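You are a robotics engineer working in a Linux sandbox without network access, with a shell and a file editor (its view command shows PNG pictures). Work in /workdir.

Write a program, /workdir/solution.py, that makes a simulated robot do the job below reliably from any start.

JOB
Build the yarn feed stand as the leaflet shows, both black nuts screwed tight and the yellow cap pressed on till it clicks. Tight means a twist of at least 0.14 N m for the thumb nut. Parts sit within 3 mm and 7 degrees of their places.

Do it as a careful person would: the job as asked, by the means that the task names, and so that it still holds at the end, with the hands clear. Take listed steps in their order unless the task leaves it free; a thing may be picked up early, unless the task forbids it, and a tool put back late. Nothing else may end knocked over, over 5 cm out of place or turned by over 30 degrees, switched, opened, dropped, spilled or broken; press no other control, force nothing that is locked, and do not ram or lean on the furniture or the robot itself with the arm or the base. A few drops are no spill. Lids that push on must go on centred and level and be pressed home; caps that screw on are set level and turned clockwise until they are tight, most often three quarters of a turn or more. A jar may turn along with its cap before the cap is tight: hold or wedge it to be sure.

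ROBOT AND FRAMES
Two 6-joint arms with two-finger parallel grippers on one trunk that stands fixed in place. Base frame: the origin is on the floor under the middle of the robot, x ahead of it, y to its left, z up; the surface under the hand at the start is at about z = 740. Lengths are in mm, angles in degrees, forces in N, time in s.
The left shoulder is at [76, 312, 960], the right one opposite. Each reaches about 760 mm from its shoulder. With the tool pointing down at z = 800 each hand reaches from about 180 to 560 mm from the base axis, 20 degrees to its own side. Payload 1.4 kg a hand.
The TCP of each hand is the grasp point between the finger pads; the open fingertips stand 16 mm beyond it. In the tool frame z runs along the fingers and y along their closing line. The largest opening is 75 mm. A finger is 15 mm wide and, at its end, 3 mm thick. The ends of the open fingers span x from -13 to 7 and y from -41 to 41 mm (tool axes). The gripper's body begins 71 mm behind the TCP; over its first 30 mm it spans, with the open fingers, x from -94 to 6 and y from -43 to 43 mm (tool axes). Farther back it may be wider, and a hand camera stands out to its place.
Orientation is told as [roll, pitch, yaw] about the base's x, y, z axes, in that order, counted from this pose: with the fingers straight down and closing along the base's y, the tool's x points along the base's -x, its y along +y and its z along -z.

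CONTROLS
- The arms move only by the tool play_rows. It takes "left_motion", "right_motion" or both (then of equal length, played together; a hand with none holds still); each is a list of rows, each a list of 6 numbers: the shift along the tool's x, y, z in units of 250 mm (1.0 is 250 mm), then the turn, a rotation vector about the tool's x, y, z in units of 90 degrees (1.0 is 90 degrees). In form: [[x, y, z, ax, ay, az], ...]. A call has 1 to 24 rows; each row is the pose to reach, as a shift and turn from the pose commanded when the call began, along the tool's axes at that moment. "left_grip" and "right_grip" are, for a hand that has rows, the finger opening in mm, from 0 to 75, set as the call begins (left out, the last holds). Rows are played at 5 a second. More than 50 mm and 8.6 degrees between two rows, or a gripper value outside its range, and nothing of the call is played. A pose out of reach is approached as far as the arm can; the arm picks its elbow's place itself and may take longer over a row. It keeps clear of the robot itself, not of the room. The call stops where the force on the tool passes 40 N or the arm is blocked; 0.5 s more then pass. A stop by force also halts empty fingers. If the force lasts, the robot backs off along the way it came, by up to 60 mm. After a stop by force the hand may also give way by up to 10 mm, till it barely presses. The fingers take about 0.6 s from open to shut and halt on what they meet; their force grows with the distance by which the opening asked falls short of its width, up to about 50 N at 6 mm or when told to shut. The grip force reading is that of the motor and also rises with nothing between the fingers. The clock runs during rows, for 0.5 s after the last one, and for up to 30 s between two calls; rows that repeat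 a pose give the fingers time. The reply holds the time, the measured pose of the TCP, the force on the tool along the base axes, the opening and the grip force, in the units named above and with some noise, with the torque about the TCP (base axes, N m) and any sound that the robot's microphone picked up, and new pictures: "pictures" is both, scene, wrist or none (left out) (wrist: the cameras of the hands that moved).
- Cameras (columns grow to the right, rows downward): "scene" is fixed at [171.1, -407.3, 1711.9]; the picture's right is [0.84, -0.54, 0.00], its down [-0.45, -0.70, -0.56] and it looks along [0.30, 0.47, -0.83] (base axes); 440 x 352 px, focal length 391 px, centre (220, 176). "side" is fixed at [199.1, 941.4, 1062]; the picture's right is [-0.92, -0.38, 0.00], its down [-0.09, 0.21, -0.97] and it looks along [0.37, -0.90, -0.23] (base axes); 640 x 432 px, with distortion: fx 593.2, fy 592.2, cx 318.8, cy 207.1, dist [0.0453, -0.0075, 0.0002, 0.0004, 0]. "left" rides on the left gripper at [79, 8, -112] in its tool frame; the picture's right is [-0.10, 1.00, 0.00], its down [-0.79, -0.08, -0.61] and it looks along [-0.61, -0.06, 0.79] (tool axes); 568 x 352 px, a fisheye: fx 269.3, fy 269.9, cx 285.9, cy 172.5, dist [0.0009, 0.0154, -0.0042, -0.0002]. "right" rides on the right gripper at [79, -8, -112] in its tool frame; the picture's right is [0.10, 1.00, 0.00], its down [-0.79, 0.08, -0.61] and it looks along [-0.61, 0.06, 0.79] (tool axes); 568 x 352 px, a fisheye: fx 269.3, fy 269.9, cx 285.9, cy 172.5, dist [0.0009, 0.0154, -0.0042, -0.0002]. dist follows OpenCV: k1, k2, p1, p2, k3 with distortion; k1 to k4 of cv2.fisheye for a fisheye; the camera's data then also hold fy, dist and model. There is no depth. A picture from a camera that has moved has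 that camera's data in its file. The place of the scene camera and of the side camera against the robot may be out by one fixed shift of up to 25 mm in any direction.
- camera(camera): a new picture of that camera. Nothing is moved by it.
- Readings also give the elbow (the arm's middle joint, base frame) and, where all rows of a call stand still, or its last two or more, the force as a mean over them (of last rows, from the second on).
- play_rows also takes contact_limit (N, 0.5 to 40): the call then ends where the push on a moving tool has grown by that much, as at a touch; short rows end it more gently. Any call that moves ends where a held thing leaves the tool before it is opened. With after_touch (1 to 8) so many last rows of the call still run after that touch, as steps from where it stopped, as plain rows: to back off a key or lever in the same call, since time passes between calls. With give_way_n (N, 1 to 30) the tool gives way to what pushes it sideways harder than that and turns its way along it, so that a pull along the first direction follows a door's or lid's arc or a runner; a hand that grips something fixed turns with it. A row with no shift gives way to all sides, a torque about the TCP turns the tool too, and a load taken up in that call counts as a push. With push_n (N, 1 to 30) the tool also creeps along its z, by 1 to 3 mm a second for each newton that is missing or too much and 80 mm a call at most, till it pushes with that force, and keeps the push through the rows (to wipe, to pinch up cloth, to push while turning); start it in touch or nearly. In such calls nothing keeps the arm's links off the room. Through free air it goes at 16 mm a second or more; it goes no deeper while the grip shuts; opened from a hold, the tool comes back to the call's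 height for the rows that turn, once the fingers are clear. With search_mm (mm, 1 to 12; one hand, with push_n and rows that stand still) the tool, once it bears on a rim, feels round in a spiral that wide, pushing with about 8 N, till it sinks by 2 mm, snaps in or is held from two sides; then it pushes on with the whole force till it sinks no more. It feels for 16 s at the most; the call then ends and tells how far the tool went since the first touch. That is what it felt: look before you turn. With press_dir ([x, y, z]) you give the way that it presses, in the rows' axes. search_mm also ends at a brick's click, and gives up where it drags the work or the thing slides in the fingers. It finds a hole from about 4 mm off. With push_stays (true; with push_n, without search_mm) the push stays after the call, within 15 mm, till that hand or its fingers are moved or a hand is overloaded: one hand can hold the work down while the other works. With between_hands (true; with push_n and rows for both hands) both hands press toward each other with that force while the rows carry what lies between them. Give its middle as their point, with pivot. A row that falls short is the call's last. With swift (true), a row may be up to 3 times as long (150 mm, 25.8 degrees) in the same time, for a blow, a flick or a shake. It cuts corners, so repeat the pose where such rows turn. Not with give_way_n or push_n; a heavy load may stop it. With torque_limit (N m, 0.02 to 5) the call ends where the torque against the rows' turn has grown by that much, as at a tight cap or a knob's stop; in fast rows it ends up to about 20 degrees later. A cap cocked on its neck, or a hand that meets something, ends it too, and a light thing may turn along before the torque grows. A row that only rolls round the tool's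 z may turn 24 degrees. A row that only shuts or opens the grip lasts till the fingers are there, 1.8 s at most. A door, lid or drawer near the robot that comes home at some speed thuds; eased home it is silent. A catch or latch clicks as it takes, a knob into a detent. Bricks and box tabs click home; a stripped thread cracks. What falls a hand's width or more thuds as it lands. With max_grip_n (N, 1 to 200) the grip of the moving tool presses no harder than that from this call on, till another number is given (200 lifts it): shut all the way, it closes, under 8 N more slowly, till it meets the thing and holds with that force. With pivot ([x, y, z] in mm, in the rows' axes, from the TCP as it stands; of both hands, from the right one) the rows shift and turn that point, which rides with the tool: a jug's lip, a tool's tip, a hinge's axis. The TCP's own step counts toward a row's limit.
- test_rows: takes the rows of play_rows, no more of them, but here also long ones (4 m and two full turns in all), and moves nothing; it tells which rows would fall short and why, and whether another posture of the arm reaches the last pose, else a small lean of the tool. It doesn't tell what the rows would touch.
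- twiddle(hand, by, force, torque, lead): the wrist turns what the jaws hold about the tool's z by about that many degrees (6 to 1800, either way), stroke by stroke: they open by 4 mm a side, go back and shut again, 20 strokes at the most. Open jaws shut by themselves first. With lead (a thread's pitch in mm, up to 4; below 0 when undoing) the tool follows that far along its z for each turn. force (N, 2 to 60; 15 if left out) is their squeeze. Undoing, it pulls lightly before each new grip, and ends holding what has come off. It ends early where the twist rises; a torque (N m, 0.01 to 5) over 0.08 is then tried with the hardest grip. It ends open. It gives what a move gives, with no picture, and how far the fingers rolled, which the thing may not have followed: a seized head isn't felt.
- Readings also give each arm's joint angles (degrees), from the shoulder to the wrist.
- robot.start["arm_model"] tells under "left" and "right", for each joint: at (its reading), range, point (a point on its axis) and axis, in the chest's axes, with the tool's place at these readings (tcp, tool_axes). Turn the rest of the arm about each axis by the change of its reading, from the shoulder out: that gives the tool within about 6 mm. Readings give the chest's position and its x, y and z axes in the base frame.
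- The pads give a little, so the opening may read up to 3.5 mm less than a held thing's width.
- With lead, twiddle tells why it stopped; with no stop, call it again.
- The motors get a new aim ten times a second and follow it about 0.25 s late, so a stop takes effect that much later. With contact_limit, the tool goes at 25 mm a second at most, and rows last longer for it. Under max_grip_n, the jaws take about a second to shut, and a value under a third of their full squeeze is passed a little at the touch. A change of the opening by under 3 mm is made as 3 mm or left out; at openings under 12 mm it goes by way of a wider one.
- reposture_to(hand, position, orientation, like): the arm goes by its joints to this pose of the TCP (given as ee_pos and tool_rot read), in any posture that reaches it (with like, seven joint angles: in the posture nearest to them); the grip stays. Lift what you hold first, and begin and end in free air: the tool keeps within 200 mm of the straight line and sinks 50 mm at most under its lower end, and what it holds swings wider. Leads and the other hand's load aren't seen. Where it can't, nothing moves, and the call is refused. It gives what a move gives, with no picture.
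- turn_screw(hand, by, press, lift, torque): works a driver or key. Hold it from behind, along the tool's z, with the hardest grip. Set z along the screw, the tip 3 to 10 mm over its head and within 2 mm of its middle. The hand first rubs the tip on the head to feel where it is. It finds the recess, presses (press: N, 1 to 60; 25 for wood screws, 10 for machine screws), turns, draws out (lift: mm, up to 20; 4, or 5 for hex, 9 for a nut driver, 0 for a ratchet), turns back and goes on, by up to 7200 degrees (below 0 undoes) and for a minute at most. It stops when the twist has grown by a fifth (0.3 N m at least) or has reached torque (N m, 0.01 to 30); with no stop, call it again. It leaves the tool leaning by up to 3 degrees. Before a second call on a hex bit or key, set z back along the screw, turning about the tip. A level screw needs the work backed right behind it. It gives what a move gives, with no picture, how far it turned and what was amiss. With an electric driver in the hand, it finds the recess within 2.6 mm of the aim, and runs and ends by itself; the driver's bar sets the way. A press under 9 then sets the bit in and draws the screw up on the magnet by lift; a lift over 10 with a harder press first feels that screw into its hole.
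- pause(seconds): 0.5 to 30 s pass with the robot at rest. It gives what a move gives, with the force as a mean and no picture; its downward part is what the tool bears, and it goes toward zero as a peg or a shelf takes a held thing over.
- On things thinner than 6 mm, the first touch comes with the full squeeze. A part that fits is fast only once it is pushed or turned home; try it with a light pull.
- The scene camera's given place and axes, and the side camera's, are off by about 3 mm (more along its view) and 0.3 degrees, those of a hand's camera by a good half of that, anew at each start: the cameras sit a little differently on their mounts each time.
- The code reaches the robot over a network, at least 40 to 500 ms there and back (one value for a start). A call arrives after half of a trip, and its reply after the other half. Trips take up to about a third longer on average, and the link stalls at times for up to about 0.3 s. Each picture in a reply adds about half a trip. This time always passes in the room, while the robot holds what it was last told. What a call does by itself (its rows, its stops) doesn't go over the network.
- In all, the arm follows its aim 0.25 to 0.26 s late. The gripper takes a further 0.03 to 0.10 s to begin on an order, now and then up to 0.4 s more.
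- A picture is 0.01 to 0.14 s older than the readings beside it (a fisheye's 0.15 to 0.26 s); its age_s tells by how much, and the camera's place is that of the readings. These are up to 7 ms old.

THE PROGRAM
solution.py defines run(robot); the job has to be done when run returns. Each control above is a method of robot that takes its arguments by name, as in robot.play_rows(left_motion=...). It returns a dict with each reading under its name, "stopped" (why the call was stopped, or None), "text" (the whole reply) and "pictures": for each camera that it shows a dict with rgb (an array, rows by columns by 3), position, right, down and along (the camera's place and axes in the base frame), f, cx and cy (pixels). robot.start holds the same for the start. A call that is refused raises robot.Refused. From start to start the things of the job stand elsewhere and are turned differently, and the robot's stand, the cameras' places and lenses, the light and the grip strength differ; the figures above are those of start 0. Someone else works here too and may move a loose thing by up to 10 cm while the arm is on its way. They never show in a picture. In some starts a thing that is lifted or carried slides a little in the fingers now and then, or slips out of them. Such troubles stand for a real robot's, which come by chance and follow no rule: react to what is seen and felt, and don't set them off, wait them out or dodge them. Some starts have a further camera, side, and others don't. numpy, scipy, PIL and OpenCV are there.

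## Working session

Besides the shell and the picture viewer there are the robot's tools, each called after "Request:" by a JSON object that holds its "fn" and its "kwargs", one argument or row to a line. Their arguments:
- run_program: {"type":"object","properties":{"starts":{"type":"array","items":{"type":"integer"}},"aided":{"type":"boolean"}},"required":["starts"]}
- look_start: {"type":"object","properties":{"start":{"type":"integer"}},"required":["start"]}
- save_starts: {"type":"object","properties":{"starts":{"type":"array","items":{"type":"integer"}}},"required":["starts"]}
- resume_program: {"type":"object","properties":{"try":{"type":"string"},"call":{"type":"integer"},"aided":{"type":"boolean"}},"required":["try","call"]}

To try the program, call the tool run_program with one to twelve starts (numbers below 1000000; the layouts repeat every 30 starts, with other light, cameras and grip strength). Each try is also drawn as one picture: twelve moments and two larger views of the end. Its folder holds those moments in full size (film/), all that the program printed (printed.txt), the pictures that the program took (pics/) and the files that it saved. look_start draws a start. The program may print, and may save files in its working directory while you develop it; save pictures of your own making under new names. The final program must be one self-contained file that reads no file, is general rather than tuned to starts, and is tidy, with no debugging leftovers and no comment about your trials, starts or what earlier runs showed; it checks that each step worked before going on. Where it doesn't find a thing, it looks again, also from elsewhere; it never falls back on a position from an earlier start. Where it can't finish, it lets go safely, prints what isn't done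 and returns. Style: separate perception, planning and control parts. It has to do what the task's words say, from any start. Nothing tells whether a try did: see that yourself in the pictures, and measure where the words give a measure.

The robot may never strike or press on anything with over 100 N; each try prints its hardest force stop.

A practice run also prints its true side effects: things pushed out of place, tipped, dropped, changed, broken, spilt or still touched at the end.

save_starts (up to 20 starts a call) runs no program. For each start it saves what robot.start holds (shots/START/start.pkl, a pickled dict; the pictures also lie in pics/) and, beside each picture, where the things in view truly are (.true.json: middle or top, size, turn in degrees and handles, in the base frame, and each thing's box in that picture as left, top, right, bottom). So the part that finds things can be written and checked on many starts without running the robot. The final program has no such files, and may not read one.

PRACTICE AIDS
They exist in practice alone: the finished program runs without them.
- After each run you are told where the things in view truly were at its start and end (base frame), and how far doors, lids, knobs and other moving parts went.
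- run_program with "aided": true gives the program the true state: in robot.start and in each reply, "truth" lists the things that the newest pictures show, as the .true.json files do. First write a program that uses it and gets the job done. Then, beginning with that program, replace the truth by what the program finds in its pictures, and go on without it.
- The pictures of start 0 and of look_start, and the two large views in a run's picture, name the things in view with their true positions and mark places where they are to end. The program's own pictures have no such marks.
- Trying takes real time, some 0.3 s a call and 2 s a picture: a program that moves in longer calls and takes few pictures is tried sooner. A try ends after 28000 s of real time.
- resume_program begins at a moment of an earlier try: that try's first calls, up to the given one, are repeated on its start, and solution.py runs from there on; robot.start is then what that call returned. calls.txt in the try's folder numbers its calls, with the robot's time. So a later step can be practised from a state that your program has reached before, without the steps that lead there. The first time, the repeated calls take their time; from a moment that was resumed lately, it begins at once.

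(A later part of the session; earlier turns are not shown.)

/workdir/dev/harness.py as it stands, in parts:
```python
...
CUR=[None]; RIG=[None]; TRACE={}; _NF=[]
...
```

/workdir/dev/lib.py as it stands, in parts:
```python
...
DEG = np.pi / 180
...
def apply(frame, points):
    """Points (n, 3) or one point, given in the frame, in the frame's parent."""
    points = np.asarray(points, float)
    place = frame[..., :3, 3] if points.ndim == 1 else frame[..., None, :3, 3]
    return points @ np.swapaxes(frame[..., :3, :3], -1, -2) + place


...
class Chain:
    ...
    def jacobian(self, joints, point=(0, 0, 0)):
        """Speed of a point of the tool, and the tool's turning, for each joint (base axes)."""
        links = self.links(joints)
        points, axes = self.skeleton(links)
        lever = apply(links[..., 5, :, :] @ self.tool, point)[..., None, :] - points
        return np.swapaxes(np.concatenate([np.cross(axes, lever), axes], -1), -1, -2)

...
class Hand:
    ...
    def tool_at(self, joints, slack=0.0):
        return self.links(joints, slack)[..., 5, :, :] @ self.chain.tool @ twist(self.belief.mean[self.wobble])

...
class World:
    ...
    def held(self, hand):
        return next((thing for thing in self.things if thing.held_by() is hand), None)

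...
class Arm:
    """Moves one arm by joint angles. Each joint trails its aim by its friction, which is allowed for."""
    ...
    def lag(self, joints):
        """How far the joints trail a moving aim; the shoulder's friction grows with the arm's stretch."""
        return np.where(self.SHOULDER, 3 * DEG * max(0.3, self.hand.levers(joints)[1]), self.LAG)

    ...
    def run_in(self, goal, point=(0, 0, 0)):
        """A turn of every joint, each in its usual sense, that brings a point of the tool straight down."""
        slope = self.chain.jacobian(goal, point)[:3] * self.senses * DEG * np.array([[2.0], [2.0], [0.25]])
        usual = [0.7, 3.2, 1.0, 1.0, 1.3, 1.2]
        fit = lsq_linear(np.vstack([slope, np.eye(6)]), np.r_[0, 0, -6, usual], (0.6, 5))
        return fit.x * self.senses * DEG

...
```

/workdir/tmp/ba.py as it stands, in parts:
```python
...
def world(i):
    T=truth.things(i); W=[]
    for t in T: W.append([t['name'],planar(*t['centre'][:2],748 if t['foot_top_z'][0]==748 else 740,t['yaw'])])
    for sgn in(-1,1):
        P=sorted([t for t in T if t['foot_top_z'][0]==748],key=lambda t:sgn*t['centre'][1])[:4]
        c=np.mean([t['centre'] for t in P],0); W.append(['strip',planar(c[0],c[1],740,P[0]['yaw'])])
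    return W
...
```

```bash
cd /workdir && sed -n '/checkpoint mast/,/checkpoint cap right/p' runs/025_start189/notes.txt | cut -c1-150 | tail -42; python3 dev/ov.py 025_start189 619 638 691 703 2>&1 | cut -c1-160
```

```text
[548 1453] STOPPED stopped in row 6 (right hand): the arm was blocked; the commanded pose
[551 1457]   lifted [ 0.83  0.03 41.94] [ 0.1  -0.33 -0.05]
[554 1465] shifted left base [ 2.7  0.4 -0.   0.   0.  -0. ] 0.70 7
[554 1465] held mast True True [105.89   0.36  60.33] 17.3 0.62
[556 1471] held mast True True [105.99   0.16  60.15] 17.3 0.43
[558 1476]    entered? [-0.    0.76] 2.0 1.8 [-2.57 -1.9  -0.23]
[559 1483]    entered? [-0.06 -0.6 ] 7.5 7.5 [-1.4 -2.4 -1.2]
[560 1485]    lower [ 0.21 -0.16 10.01] [-0.06  0.22  0.42]
[561 1487]    lower [-0.9  -0.55 -0.27] [-1.07  0.35  2.92]
[565 1493] confirm True [-0.16 -0.08  0.54] 0.3
[565 1493] checkpoint guide bar left
[565 1493] taker [np.float64(0.4)]
[565 1493] plan left guide bar 4
[570 1510] LOST guide bar [484. 404. 740.]
[570 1510] TROUBLE the guide bar is not where it was
[574 1518] search ['guide bar'] [483.58 403.75 740.  ]
[576 1522] FOUND guide bar [472. 320. 740.]
[576 1522] taker [np.float64(0.5)]
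[576 1522] plan left guide bar 4
[580 1531] take guide bar [-1.18 -1.03  0.75]
[583 1537]   shut True 23.5 [20.72  0.52 17.75]
[585 1541]   lifted [ 1.5  -0.32 19.5 ] [ 0.07 -0.35  0.16]
[585 1541] meeting [300. 180. 950.] -20 [-54.66  -2.42   6.45  -1.5   -0.55   0.55]
[590 1562] held guide bar True True [20.93  0.18 17.12] 23.5 0.52
[592 1566]   reach [ -0.07   0.79 -23.47] [ 0.19 -0.09 -0.02]
[594 1570]   reach [ 0.79  0.91 -0.76] [-0.12  0.19  0.17]
[595 1572]   shut 12.6
[598 1577] held guide bar True True [ 41.53   6.99 -31.55] 12.6 1.44
[603 1597] held guide bar True True [ 43.45   7.29 -32.72] 12.6 0.68
[605 1602] held guide bar True True [ 44.     7.27 -33.12] 12.6 0.59
[605 1602] checkpoint guide bar held
[606 1606]    entered? [1.4  0.62] 8.2 8.2 [-0.7  0.  -0.4]
[607 1608]    tenon [ 0.54 -0.16] -0.1 [-2.03 -2.72  2.08]
[608 1614]    rub [-0.21  0.25] 0.4 [-1.3 -0.5  2.4]
[609 1615]    tenon [0.87 0.55] -0.5 [-1.22 -1.64  0.83]
[610 1621]    rub [-1.13 -3.04] 12.1 [-0.6 -0.5 -0.6]
[611 1622]    lower [-1.11 -1.05  0.12] [-2.06 -2.3   1.96]
[613 1625] held guide bar True True [ 44.49   7.15 -33.57] 12.6 0.6
[613 1625] check on [-0.2   0.47  0.71]
[616 1631] STOPPED stopped in row 8 (right hand): the arm was blocked; the commanded pose
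[619 1635] confirm True [0.1  0.57 0.54] 0.5
[619 1635] checkpoint cap right
638 right strip share 0.71 0.86 len 174 sur 5 moved [ 0. -0. -0.  0.  0.  0.]
638 left block share 0.98 0.98 len 60 sur 0 moved [ 0. -0.  0.  0.  0.  0.]
638 left red cone share 0.84 0.99 len 336 sur 2 moved [-0. -0. -0. -0. -0.  0.]
638 right red cone share 0.88 0.97 len 306 sur 10 moved [ 0.   0.1 -0.  -0.   0.  -0. ]
638 left blue cone share 0.99 0.90 len 164 sur 1 moved [ 0. -0. -0. -0. -0.  0.]
638 left guide bar share 0.90 0.88 len 629 sur 6 moved [ 0.   0.5  0.1 -0.3 -0.1  0.1]
638 right guide bar share 0.92 0.65 len 833 sur 3 moved [-0.1 -0.1  0.1  0.1  0.   0.1]
638 left cap share 0.87 0.89 len 80 sur 2 moved [ 0.2 -0.  -0.  -0.1 -0.5  0. ]
638 right cap share 0.81 0.96 len 184 sur 1 moved [-0.1  0.  -0.   0.1  0.4  0. ]
638 left mast share 0.91 0.50 len 219 sur 1 moved [-0.  0. -0.  0. -0.  0.]
638 right mast share 0.85 0.50 len 246 sur 1 moved [ 0.  0. -0.  0. -0. -0.]
691 left base share 0.89 0.91 len 149 sur 1 moved [ 0.  0.  0.  0.  0. -0.]
691 right strip share 0.90 0.89 len 202 sur 6 moved [ 0.  0. -0.  0.  0.  0.]
691 left block share 0.95 1.00 len 51 sur 1 moved [ 0. -0.  0.  0.  0. -0.]
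691 left red cone share 0.95 0.98 len 276 sur 0 moved [ 0. -0.  0. -0. -0.  0.]
691 right red cone share 0.97 1.00 len 310 sur 2 moved [-0.  0. -0.  0. -0. -0.]
691 left blue cone share 0.98 0.98 len 253 sur 0 moved [ 0.  0.  0. -0. -0.  0.]
691 left cone seat share 0.73 0.53 len 50 sur 1 moved [-0. -0. -0. -0.  0.  0.]
691 left cap share 0.97 0.99 len 152 sur 27 moved [ 2.4 -3.   2.   1.9  3.5 -0. ]
691 right cap share 0.85 0.97 len 224 sur 6 moved [ 0.7  0.1 -0.2 -0.8 -1.7  0. ]
691 right mast share 0.82 0.50 len 240 sur 5 moved [ 0.  0. -0.  0.  0. -0.]
703 left base share 0.93 0.88 len 124 sur 1 moved [ 0.  0. -0.  0.  0. -0.]
703 right base share 0.96 0.63 len 207 sur 2 moved [ 0. -0.  0.  0.  0.  0.]
703 left strip share 0.99 0.99 len 166 sur 9 moved [-0.  0.  0.  0.  0. -0.]
703 left block share 1.00 0.94 len 226 sur 1 moved [ 0. -0.  0.  0.  0.  0.]
703 right block share 0.97 0.89 len 243 sur 1 moved [-0.  0.  0.  0.  0. -0.]
703 right red cone share 0.96 0.99 len 242 sur 0 moved [-0. -0.  0. -0.  0.  0.]
703 left blue cone share 0.85 0.85 len 193 sur 1 moved [ 0. -0.  0. -0.  0. -0.]
703 right blue cone share 0.97 0.98 len 342 sur 1 moved [ 0. -0. -0. -0.  0.  0.]
703 left cone seat share 0.69 0.42 len 67 sur 1 moved [ 0.  0.  0. -0.  0.  0.]
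703 right cone seat share 0.87 0.50 len 56 sur 2 moved [-0.  0.  0. -0.  0.  0.]
703 right cone seat share 0.83 0.50 len 25 sur 2 moved [-0. -0.  0. -0.  0.  0.]
703 right guide bar share 0.89 0.93 len 697 sur 39 moved [-0.  -0.2 -0.1  0.1  0.  -0.1]
703 left cap share 0.96 0.99 len 201 sur 1 moved [-0.  -0.   0.   0.   0.1  0. ]
703 right cap share 0.96 0.80 len 205 sur 11 moved [ 0.1  0.1  0.  -0.2 -0.1 -0. ]
703 left wax ring share 0.87 0.53 len 71 sur 2 moved [ 0.  0. -0.  0.  0.  0.]
703 left tension disc share 0.83 0.50 len 35 sur 1 moved [-0. -0.  0.  0.  0. -0.]
703 left thumb nut share 0.94 0.83 len 120 sur 3 moved [-0.  0. -0.  0.  0.  0.]
703 left brass weight share 0.87 0.64 len 78 sur 3 moved [ 0.  0. -0.  0.  0.  0.]
703 left mast share 0.69 0.50 len 166 sur 20 moved [ 0.1 -0.2  0.1 -0.  -0.  -0. ]
703 right mast share 0.90 0.50 len 171 sur 7 moved [ 0.1  0.  -0.   0.   0.   0. ]
```

View /workdir/tmp/m.png

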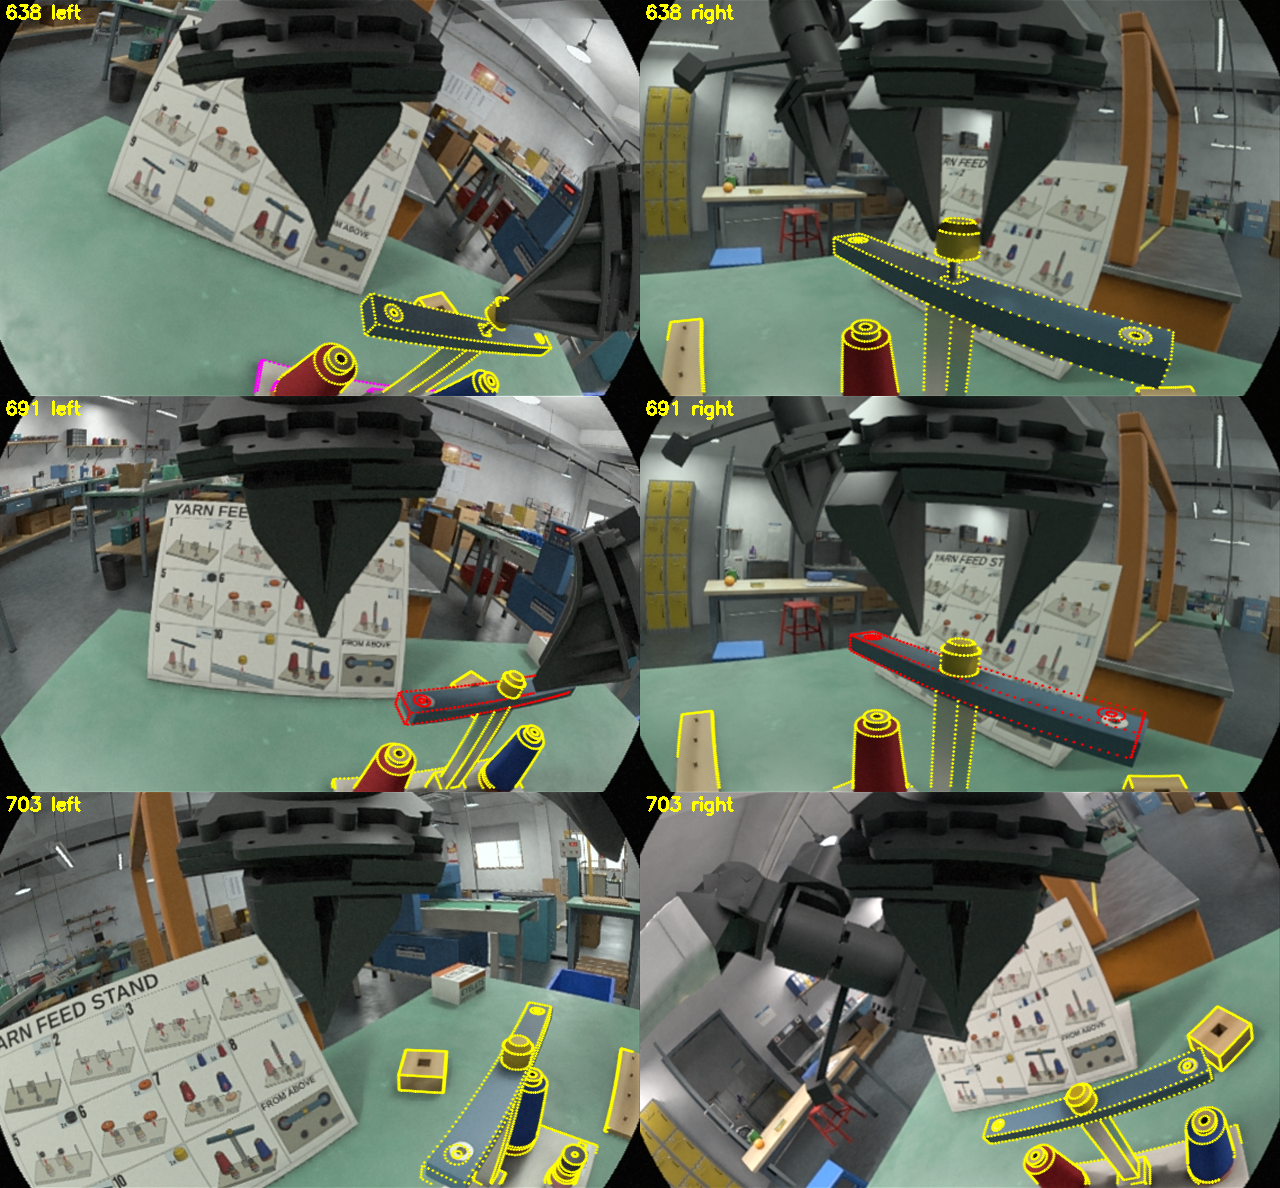

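```bash
cd /workdir && grep -n "TROUBLE" runs/025_start184/notes.txt; sed -n '/checkpoint thumb nut/,/checkpoint cone seat/p' runs/025_start184/notes.txt | grep -E "checkpoint|entered|held|TROUB|plan|shut|set down" | cut -c1-130 | head -90
```

```text
135:[247 701] TROUBLE the thumb nut does not go on
416:[730 2004] TROUBLE the bar does not go over the tenon
[150 367] checkpoint thumb nut left
[150 367] plan left thumb nut 0
[158 388]   shut True 25.0 [ 1.4  -0.02 15.91]
[163 399] held thumb nut True True [ 1.96  0.03 15.71] 25.0 0.76
[165 405] held thumb nut True True [ 1.85 -0.01 15.85] 25.0 0.37
[166 409]    entered? [ 1.01 -3.18] 0.3 0.3 [-3.1  1.1  1.3]
[168 416]    entered? [ 0.37 -2.58] 0.6 -0.1 [-3.16  1.75  2.93]
[169 422]    entered? [-0.45 -6.89] 0.3 0.3 [-3.   2.   2.5]
[171 428] held thumb nut True True [ 1.72 -0.05 15.72] 25.0 0.37
[172 432]    entered? [ 0.2  -2.83] 0.4 0.4 [-4.6  3.4  1.2]
[174 439]    entered? [ 0.47 -2.82] 0.6 -0.1 [-2.3   0.97  2.85]
[175 446]    entered? [-0.54 -6.29] 0.2 0.2 [-5.2  3.6  2. ]
[178 452] held thumb nut True True [ 1.62 -0.04 15.74] 25.0 0.34
[179 457]    entered? [ 0.82 -2.88] 0.1 0.1 [-1.2  2.7  2.4]
[181 464]    entered? [-0.58 -4.39] 0.7 -0.0 [ 0.41 -0.25  4.01]
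[182 470]    entered? [-0.37 -6.29] 0.1 0.1 [-2.7  1.4  2.9]
[184 475] held thumb nut True True [ 1.43 -0.03 15.92] 25.0 0.35
[186 481]    entered? [ 0.24 -2.96] 0.7 0.1 [-4.09  2.94  0.66]
[187 488]    entered? [-0.14 -2.34] 0.3 0.3 [-2.7  2.   2.7]
[189 494]    entered? [-0.01 -5.36] 0.5 0.0 [-1.91  0.73  3.29]
[192 503] held thumb nut True True [ 1.29 -0.06 15.76] 25.0 0.39
[194 509]    entered? [ 1.8  -2.46] 0.5 -0.0 [-0.4   0.75  2.11]
[196 517]    entered? [ 0.72 -4.08] 0.6 0.0 [-3.53  2.17  2.46]
[197 523]    entered? [ 0.51 -5.73] 0.1 0.1 [-1.2  0.   3.4]
[199 528] held thumb nut True True [ 1.26 -0.08 15.86] 25.0 0.4
[201 534]    entered? [ 1.08 -2.28] 0.5 -0.0 [-0.83  0.45  2.3 ]
[203 542]    entered? [ 0.95 -2.38] 0.6 -0.1 [-2.86  1.27  2.8 ]
[204 548]    entered? [ 0.99 -5.62] -0.0 -0.0 [-1.   0.7  3.1]
[207 556] held thumb nut True True [ 1.41 -0.05 15.53] 25.0 1.01
[209 562]    entered? [ 0.1  -2.86] 0.5 -0.3 [-4.65  3.07  0.05]
[210 568]    entered? [ 0.52 -2.6 ] -0.1 -0.1 [ 0.  -0.3  2.6]
[211 574]    entered? [-1.72 -5.82] 0.2 0.2 [-2.2  0.5  3.8]
[213 578] held thumb nut True True [ 1.64 -0.06 15.18] 25.0 1.14
[214 583]    entered? [ 1.6  -1.52] -0.4 -0.4 [-0.3  1.4  2.1]
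[215 588]    entered? [ 0.93 -2.17] 0.3 0.3 [-3.1  1.9  2.7]
[217 595]    entered? [ 0.97 -2.75] 0.5 -0.3 [-4.11  2.28  2.61]
[220 603] held thumb nut True True [ 1.05 -0.07 15.9 ] 25.0 0.31
[222 609]    entered? [ 1.28 -1.58] 0.6 0.1 [-2.42  1.85  1.35]
[224 616]    entered? [ 1.11 -1.9 ] 0.7 0.1 [-4.35  2.49  1.63]
[225 623]    entered? [ 0.09 -4.17] 0.4 0.4 [-2.9  2.1  2.3]
[227 628] held thumb nut True True [ 1.13 -0.07 15.62] 25.0 0.32
[228 633]    entered? [ 0.69 -2.24] 0.4 0.4 [-2.9  1.5  1.4]
[230 639]    entered? [-0.56 -4.74] 0.9 0.0 [-2.2   0.72  3.26]
[231 646]    entered? [-1.46 -5.88] 0.1 0.1 [-0.9  1.   3. ]
[234 654] held thumb nut True True [ 1.15 -0.06 15.5 ] 25.0 0.4
[235 658]    entered? [ 1.53 -1.85] 0.2 0.2 [ 1.2 -1.5  4.4]
[237 665]    entered? [ 1.07 -2.79] 0.7 -0.2 [-1.78  1.21  3.02]
[238 671]    entered? [ 0.92 -3.43] 0.1 0.1 [-3.9  2.3  3.1]
[240 676] held thumb nut True True [ 1.22 -0.07 15.41] 25.0 0.39
[241 681]    entered? [-0.25 -1.92] 0.4 0.4 [-1.3  2.1  1.9]
[243 688]    entered? [-0.47 -2.49] 0.8 -0.2 [-1.28  0.7   3.55]
[244 694]    entered? [ 0.04 -2.55] -0.1 -0.1 [0.4 0.4 4.5]
[247 701] held thumb nut True True [ 1.13 -0.05 15.3 ] 25.0 0.39
[247 701] TROUBLE the thumb nut does not go on
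[255 717] held thumb nut True True [ 1.3  -0.04 15.04] 25.0 1.13
[257 725] set down [-1.88 -0.7   1.37] 0.3
[261 731] plan left thumb nut 0
[268 746]   shut True 25.0 [ 0.55  0.02 15.73]
[274 759] held thumb nut True True [ 0.98  0.05 15.66] 25.0 0.69
[276 765] held thumb nut True True [ 0.92  0.08 15.78] 25.0 0.35
[277 769]    entered? [ 1.05 -1.46] 0.2 0.2 [-1.1  1.   1.6]
[279 776]    entered? [ 1.26 -1.47] 0.8 -0.4 [-2.07  1.26  2.97]
[280 782]    entered? [ 0.03 -0.73] -0.2 -0.2 [-1.3  1.1  3.9]
[282 787] held thumb nut True True [ 0.92  0.05 15.77] 25.0 0.35
[283 792]    entered? [-0.94 -1.39] 0.1 0.1 [-2.3  2.   1.3]
[285 799]    entered? [-0.7  -2.22] 0.9 -0.1 [-1.06  0.82  3.64]
[286 805]    entered? [-1.72 -5.56] 0.1 0.1 [-2.2  0.8  4.4]
[289 812] held thumb nut True True [ 1.    0.01 15.5 ] 25.0 0.37
[291 818]    entered? [-0.37 -0.35] 2.3 2.4 [-1.76  2.04  1.17]
[386 1062] checkpoint thumb nut right
[386 1062] plan right thumb nut 10
[394 1082]   shut True 24.5 [ 3.29 -0.06 16.91]
[399 1093] held thumb nut True True [ 3.23 -0.08 17.13] 24.5 0.62
[401 1099] held thumb nut True True [ 3.11 -0.1  17.23] 24.5 0.35
[402 1103]    entered? [ 2.2  -1.15] -0.1 -0.1 [-1.4  0.3  2.2]
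[404 1110]    entered? [ 2.69 -0.57] 0.5 0.1 [-3.47 -2.75  2.64]
[405 1117]    entered? [ 1.62 -1.18] -0.2 -0.2 [-3.6 -3.6  2.7]
[407 1122] held thumb nut True True [ 2.93 -0.07 17.4 ] 24.5 0.37
[409 1127]    entered? [ 1.45 -0.82] 0.5 0.4 [-3.71 -2.22  0.07]
[411 1135]    entered? [0.22 0.11] 3.3 3.1 [-2.99 -2.39  1.54]
[506 1377] checkpoint cone seat left
```

```bash
cd /workdir && sed -n '/checkpoint guide bar held/,/checkpoint cap right/p' runs/025_start184/notes.txt | cut -c1-130 | head -60;  grep -B14 -A8 TROUBLE runs/025_start208/notes.txt | cut -c1-150; grep -B3 -A3 SHORT runs/025_start182/notes.txt | cut -c1-250
```

```text
[666 1779] checkpoint guide bar held
[667 1784]    entered? [0.39 0.82] -1.2 -1.2 [-1.2 -0.2  0.2]
[668 1789]    entered? [2.46 1.47] -0.5 -0.5 [-0.3 -1.3  1.2]
[669 1795]    entered? [-1.64 -0.83] -0.2 -0.2 [-0.5 -0.7  2.4]
[671 1800] held guide bar True True [ 40.37   5.91 -32.82] 12.8 1.01
[672 1804]    entered? [0.46 0.99] -0.7 -0.7 [-1.1 -0.4  0.5]
[673 1809]    entered? [-0.22  0.87] -0.2 -0.2 [-0.5 -0.5  2.1]
[674 1815]    entered? [1.53 0.96] -0.3 -0.3 [0.6 0.  2.4]
[677 1824] shifted right guide bar [-0.2  1.7 -1.2 -1.1  0.2 -0.3] 0.77 53
[677 1824] held guide bar True True [ 41.88   7.18 -31.8 ] 12.8 0.84
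[678 1829]    entered? [0.92 0.93] 0.7 0.7 [-0.7 -1.3  0.9]
[680 1835]    entered? [ 2.34 -0.66] 1.0 1.3 [-0.71 -0.91  1.97]
[682 1843]    entered? [ 1.75 -0.67] 1.2 1.3 [-0.57 -0.24  1.71]
[684 1849] held guide bar True True [ 40.78   7.21 -30.97] 12.8 0.64
[686 1855]    entered? [ 1.52 -1.8 ] 1.1 1.1 [-1.52 -1.23  0.75]
[688 1862]    entered? [ 0.27 -1.43] 1.2 1.3 [-0.74 -0.44  1.52]
[690 1870]    entered? [ 0.69 -1.78] 1.3 1.1 [-0.44  0.2   1.63]
[693 1878] held guide bar True True [ 41.72   7.27 -31.9 ] 12.8 0.68
[694 1882]    entered? [0.2  1.12] 0.5 0.5 [-1.3 -0.2  0.1]
[696 1888]    entered? [ 2.84 -2.03] 1.0 0.8 [-0.46 -0.68  1.68]
[697 1895]    entered? [ 3.92 -3.29] 0.9 0.9 [-1.1 -0.4  1.9]
[699 1900] held guide bar True True [ 42.5    7.2  -32.71] 12.8 0.65
[700 1904]    entered? [0.81 0.22] 7.2 7.2 [-1.   0.1  0.2]
[701 1906]    tenon [ 0.09 -0.17] -0.3 [-2.52 -2.17  2.24]
[702 1911]    rub [1.6  0.51] -0.3 [-0.7 -0.8  1.3]
[703 1913]    tenon [-0.22 -0.07] 0.0 [ 0.56  0.31 -1.74]
[704 1918]    rub [-1.68 -0.26] -0.1 [-0.6  0.1  1.8]
[705 1920]    tenon [-0.37  0.48] -0.2 [ 0.78  0.75 -2.15]
[706 1926]    rub [-3.69 -1.28] 0.2 [-0.2 -0.2  2.1]
[707 1927] held guide bar True True [ 45.52   7.09 -28.88] 12.8 0.75
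[708 1930]    tenon [1.63 1.21] 0.1 [-0.45 -1.45 -1.04]
[709 1935]    rub [-0.49  0.33] -0.4 [-0.1 -0.2  1.3]
[710 1937]    tenon [0.8  0.99] 0.1 [ 0.64  0.68 -1.86]
[711 1942]    rub [1.09 0.25] -0.5 [ 0.2 -0.6  2. ]
[712 1944]    tenon [1.02 0.34] 0.4 [ 0.   -0.52 -0.98]
[713 1950]    rub [0.14 0.62] -0.1 [-0.3 -0.3  2.7]
[714 1951] held guide bar True True [ 42.69   7.17 -32.22] 12.8 1.4
[716 1957] held guide bar True True [ 43.53   7.1  -33.25] 12.8 0.52
[717 1959]    tenon [-0.02  0.29] 0.0 [ 1.89  2.38 -1.76]
[718 1965]    rub [1.67 2.23] 0.6 [-2.3 -1.5  2.3]
[719 1967]    tenon [0.67 1.87] 0.3 [ 1.53  1.25 -2.21]
[720 1972]    rub [-0.47  0.54] 0.4 [-0.7 -1.8  2.8]
[721 1974]    tenon [-0.1   0.98] 0.3 [ 1.73  1.25 -2.4 ]
[722 1979]    rub [-0.16  2.  ] 0.5 [-0.1 -1.3  2.1]
[723 1980] held guide bar True True [ 43.58   7.05 -33.49] 12.8 0.58
[724 1983]    tenon [1.28 0.11] 0.0 [-0.71 -0.5  -2.16]
[725 1989]    rub [ 1.65 -0.32] 0.2 [-1.4 -0.7  2.1]
[726 1990]    tenon [ 1.03 -0.16] 0.5 [-1.23 -1.12 -1.06]
[727 1996]    rub [0.08 0.  ] 0.2 [-1.4 -0.9  1.5]
[728 1998]    tenon [1.52 0.53] 0.4 [-0.6  -0.35 -0.88]
[729 2003]    rub [ 0.9 -1.1] -0.1 [-0.4  0.   1.6]
[730 2004] held guide bar True True [ 43.79   7.05 -33.42] 12.8 0.57
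[730 2004] TROUBLE the bar does not go over the tenon
[740 2026] held guide bar True True [ 43.96   7.24 -33.5 ] 12.8 0.67
[742 2032] held guide bar True True [ 44.16   7.29 -33.8 ] 12.8 0.67
[742 2032] checkpoint guide bar held
[743 2036]    entered? [1.38 0.16] 6.4 6.4 [-1.6 -0.7 -0.1]
[744 2038]    tenon [ 1.24 -0.76] 11.9 [-2.51 -2.17  1.01]
[745 2039]    lower [ 0.52  0.5  -0.26] [-1.93 -1.77  2.18]
[747 2042] held guide bar True True [ 45.16   7.26 -34.44] 12.8 0.6
[472 1225] held mast True True [105.97   0.59  59.84] 17.5 0.77
[474 1230] shifted left base [ 1.2  0.5 -0.1  0.   0.   0.1] 0.69 12
[474 1230] held mast True True [105.9    0.49  59.72] 17.5 0.46
[475 1234]    entered? [ 0.44 -0.02] 5.3 5.3 [-1.8 -2.  -0.3]
[476 1236]    lower [-0.85 -0.25 10.08] [-0.18  0.31  0.21]
[477 1238]    lower [-0.37  0.09  0.41] [-1.42 -0.19  4.24]
[481 1245] confirm True [-0.14 -0.16  0.53] 0.3
[481 1245] checkpoint guide bar left
[481 1245] taker [np.float64(0.9)]
[481 1245] plan left guide bar 4
[486 1262] take guide bar [ 0.87  0.16 -0.39]
[489 1268]   shut True 23.4 [17.59  0.27 18.49]
[492 1273]   lifted [-1.75 -0.21 18.94] [-0.34 -0.28 -0.11]
[492 1273] meeting [420. 180. 900.] -60 [-54.66  -2.42   6.45  -1.5   -0.55   0.55]
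[494 1284] TROUBLE there is no clear route for the right arm
[496 1294] meeting [420. 180. 900.] -60 [-54.66  -2.42   6.45  -1.5   -0.55   0.55]
[501 1317] held guide bar True True [18.2   0.4  16.96] 23.2 0.49
[503 1321]   reach [ -0.8    0.63 -22.43] [ 0.93 -0.13 -0.28]
[507 1328]   reach [-0.84  1.11  0.38] [-0.37 -0.09  0.18]
[508 1330]   shut 12.8
[511 1335] held guide bar True True [ 42.84   5.53 -35.14] 12.8 0.83
[515 1350] held guide bar True True [ 41.98   5.62 -34.48] 12.6 0.87
[517 1356] held guide bar True True [ 41.34   5.61 -33.95] 12.6 0.71
[252 638]   back [ 0.59 -0.31  0.83]
[253 639]   nut at 61.18 0.0
[255 644]   turned 110 0.29 [ 1.03  0.3  -0.01] 25.0
[256 645] SHORT left hand out of reach, approached as far as the arm can: row 1 (row 1: the arm can't take that pose from this posture; short by 0.0 mm and 3.0 degrees)
[259 649]   back [ 2.2   0.43 -1.1 ]
[268 660]   tighten [0.21 0.29 0.28 0.25 0.27 0.28 0.29 0.3 ]
[271 664] confirm True [-0.15 -0.13 -0.04] 1.5
```

```bash
cd /workdir && cat > tmp/p4.py <<'EOF'
_st=Arm.settle
def _s(self,goal,point=(0,0,0),**k):
    _st(self,goal,point,**k)
    th=self.rig.world.held(self.hand)
    if th:
        want=apply(self.hand.tool_at(goal,-np.clip(self.senses*self.LAG+self.trim,-.45*DEG,.45*DEG)),point); got=apply(self.hand.pose,point)
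        ri=self.run_in(goal,point); J=self.chain.jacobian(goal,point)[:3]
        print(CUR[0].r.n,th.kind,'learn' if k.get('learn',True) else 'LAND ','miss',(got-want).round(1),'dq',((self.hand.joints-goal)/DEG).round(2),'trim',(self.trim/DEG).round(2),'runin',(J@ri).round(1),'rate',(J@(ri+2*self.senses*self.lag(goal))).round(0))
Arm.settle=_s
EOF
PRE="$(cat tmp/p4.py)" python3 dev/ov.py 025_start184 150 215 2>&1 | grep -E "learn|LAND" | cut -c1-200;  PRE="$(cat tmp/p4.py)" python3 dev/ov.py 025_start189 619 668 2>&1 | grep -E "learn|LAND" | cut -c1-200
```

```text
164 thumb nut learn miss [-0.2 -2.1 -1.1] dq [ 0.05  0.24 -0.25 -0.04  0.07  0.1 ] trim [ 0.06 -0.06 -0.03  0.35  0.25  0.11] runin [ -0.   -0.  -23.8] rate [  6.  -6. -40.]
166 thumb nut LAND  miss [-3.2 -1.   4.1] dq [ 0.06 -0.54  0.09  0.7  -0.03 -0.06] trim [ 0.06 -0.06 -0.03  0.35  0.25  0.11] runin [ -0.   -0.  -23.7] rate [  6.  -6. -40.]
170 thumb nut learn miss [ 1.5 -2.5  2. ] dq [-0.01 -0.1  -0.34 -0.1  -0.03 -0.07] trim [ 0.07 -0.03  0.07  0.38  0.26  0.13] runin [ -0.   -0.  -23.8] rate [  6.  -6. -40.]
172 thumb nut LAND  miss [-2.8 -0.2  4.1] dq [ 0.03 -0.55  0.12  0.72  0.17  0.17] trim [ 0.07 -0.03  0.07  0.38  0.26  0.13] runin [ -0.   -0.  -23.7] rate [  6.  -6. -40.]
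176 thumb nut learn miss [-1.7 -0.8 -0.9] dq [ 0.04  0.2  -0.15  0.3   0.14  0.06] trim [ 0.06 -0.09  0.12  0.29  0.22  0.11] runin [ -0.   -0.  -23.8] rate [  6.  -6. -40.]
179 thumb nut LAND  miss [-2.9 -0.8  4.4] dq [ 0.02 -0.52  0.    0.76 -0.08 -0.02] trim [ 0.06 -0.09  0.12  0.29  0.22  0.11] runin [ -0.   -0.  -23.7] rate [  6.  -6. -40.]
183 thumb nut learn miss [-2.  -1.  -0.3] dq [-0.   -0.1   0.29 -0.   -0.08  0.07] trim [ 0.06 -0.06  0.03  0.3   0.25  0.09] runin [ -0.   -0.  -23.8] rate [  6.  -6. -40.]
185 thumb nut LAND  miss [-3.1 -0.   3.8] dq [-0.02 -0.57  0.22  0.66 -0.07 -0.06] trim [ 0.06 -0.06  0.03  0.3   0.25  0.09] runin [ -0.   -0.  -23.7] rate [  6.  -6. -40.]
190 thumb nut learn miss [-1.  -2.4 -0.9] dq [ 0.09  0.1   0.   -0.12  0.05  0.13] trim [ 0.03 -0.09  0.03  0.33  0.23  0.05] runin [ -0.   -0.  -23.8] rate [  6.  -6. -40.]
193 thumb nut LAND  miss [-2.3 -1.7  4. ] dq [ 0.06 -0.41 -0.13  0.67 -0.09  0.02] trim [ 0.03 -0.09  0.03  0.33  0.23  0.05] runin [ -0.   -0.  -23.7] rate [  6.  -6. -40.]
198 thumb nut learn miss [-1.6 -0.2 -1. ] dq [-0.03 -0.04  0.34 -0.07  0.01 -0.07] trim [ 0.04 -0.08 -0.07  0.35  0.23  0.07] runin [ -0.   -0.  -23.8] rate [  6.  -6. -40.]
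200 thumb nut LAND  miss [-2.  -2.1  4. ] dq [ 0.08 -0.42 -0.13  0.56 -0.06  0.01] trim [ 0.04 -0.08 -0.07  0.35  0.23  0.07] runin [ -0.   -0.  -23.7] rate [  6.  -6. -40.]
205 thumb nut learn miss [-1.4 -1.7  0.7] dq [ 0.07 -0.15  0.11  0.02  0.03 -0.09] trim [ 0.02 -0.04 -0.11  0.35  0.22  0.1 ] runin [ -0.   -0.  -23.8] rate [  6.  -6. -40.]
208 thumb nut LAND  miss [-2.9 -0.1  4.1] dq [-0.   -0.81  0.58  0.33 -0.04 -0.01] trim [ 0.02 -0.04 -0.11  0.35  0.22  0.1 ] runin [ -0.   -0.  -23.7] rate [  6.  -6. -40.]
212 thumb nut learn miss [-1.8 -0.1 -0.7] dq [-0.03 -0.23  0.61 -0.23  0.04  0.1 ] trim [ 0.03  0.03 -0.29  0.41  0.21  0.07] runin [ -0.   -0.  -23.8] rate [  6.  -6. -40.]
214 thumb nut LAND  miss [-1.3 -1.6  4.9] dq [ 0.02 -0.05 -0.96  1.29 -0.08 -0.03] trim [ 0.03  0.03 -0.29  0.41  0.21  0.07] runin [ -0.   -0.  -23.7] rate [  6.  -6. -40.]
637 cap learn miss [ 2.1 -1.5 -2.5] dq [-0.08  0.36 -0.26  0.04 -0.09 -0.09] trim [-0.04 -0.16 -0.15 -0.27  0.07 -0.  ] runin [  3.5   2.9 -20.4] rate [ 13.   9. -37.]
639 cap LAND  miss [ 3.1 -0.3  6.3] dq [ 0.02 -0.47 -0.05 -0.47  0.18 -0.27] trim [-0.04 -0.16 -0.15 -0.27  0.07 -0.  ] runin [  3.1   2.7 -25.3] rate [ 13.   8. -42.]
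642 cap learn miss [ 1.7 -0.3 -2. ] dq [ 0.02  0.24  0.02 -0.31 -0.05 -0.18] trim [-0.05 -0.23 -0.15 -0.18  0.08  0.05] runin [  3.5   2.9 -20.1] rate [ 13.   9. -37.]
644 cap LAND  miss [2.2 0.2 6.8] dq [ 0.09 -0.53 -0.09 -0.31  0.37  0.17] trim [-0.05 -0.23 -0.15 -0.18  0.08  0.05] runin [  3.2   2.7 -25.3] rate [ 13.   8. -42.]
647 cap learn miss [ 1.8 -0.9 -0.3] dq [-0.01  0.12 -0.12 -0.11  0.09  0.18] trim [-0.04 -0.27 -0.12 -0.15  0.05 -0.  ] runin [  3.5   2.9 -20.1] rate [ 13.   9. -36.]
650 cap LAND  miss [ 3.6 -2.1  6.4] dq [-0.07 -0.54 -0.04 -0.27  0.25 -0.22] trim [-0.04 -0.27 -0.12 -0.15  0.05 -0.  ] runin [  3.2   2.7 -25.2] rate [ 13.   8. -41.]
653 cap learn miss [ 2.6 -0.5 -0.6] dq [-0.02  0.22 -0.19 -0.26  0.06  0.1 ] trim [-0.04 -0.33 -0.06 -0.07  0.04 -0.03] runin [  3.5   3.  -20. ] rate [ 13.   9. -36.]
655 cap LAND  miss [3.4 0.6 6.4] dq [ 0.05 -0.22 -0.53 -0.2   0.23 -0.16] trim [-0.04 -0.33 -0.06 -0.07  0.04 -0.03] runin [  3.2   2.7 -25.3] rate [ 13.   8. -42.]
658 cap learn miss [ 1.8 -0.9  0.9] dq [-0.02 -0.01 -0.07 -0.15 -0.02 -0.1 ] trim [-0.03 -0.33 -0.04 -0.02  0.04 -0.  ] runin [  3.5   2.9 -20.2] rate [ 13.   9. -37.]
661 cap LAND  miss [ 2.4 -0.   6.2] dq [ 0.07 -0.36 -0.35 -0.08  0.24 -0.16] trim [-0.03 -0.33 -0.04 -0.02  0.04 -0.  ] runin [  3.2   2.7 -25.2] rate [ 13.   8. -42.]
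664 cap learn miss [ 0.3 -0.6 -1.1] dq [ 0.05  0.09 -0.04  0.07 -0.05 -0.09] trim [-0.05 -0.36 -0.03 -0.04  0.06  0.03] runin [  3.5   2.9 -20.1] rate [ 13.   9. -37.]
666 cap LAND  miss [ 2.6 -0.8  6.6] dq [-0.02 -0.58 -0.   -0.32  0.03 -0.16] trim [-0.05 -0.36 -0.03 -0.04  0.06  0.03] runin [  3.2   2.6 -25.5] rate [ 13.   8. -42.]
```

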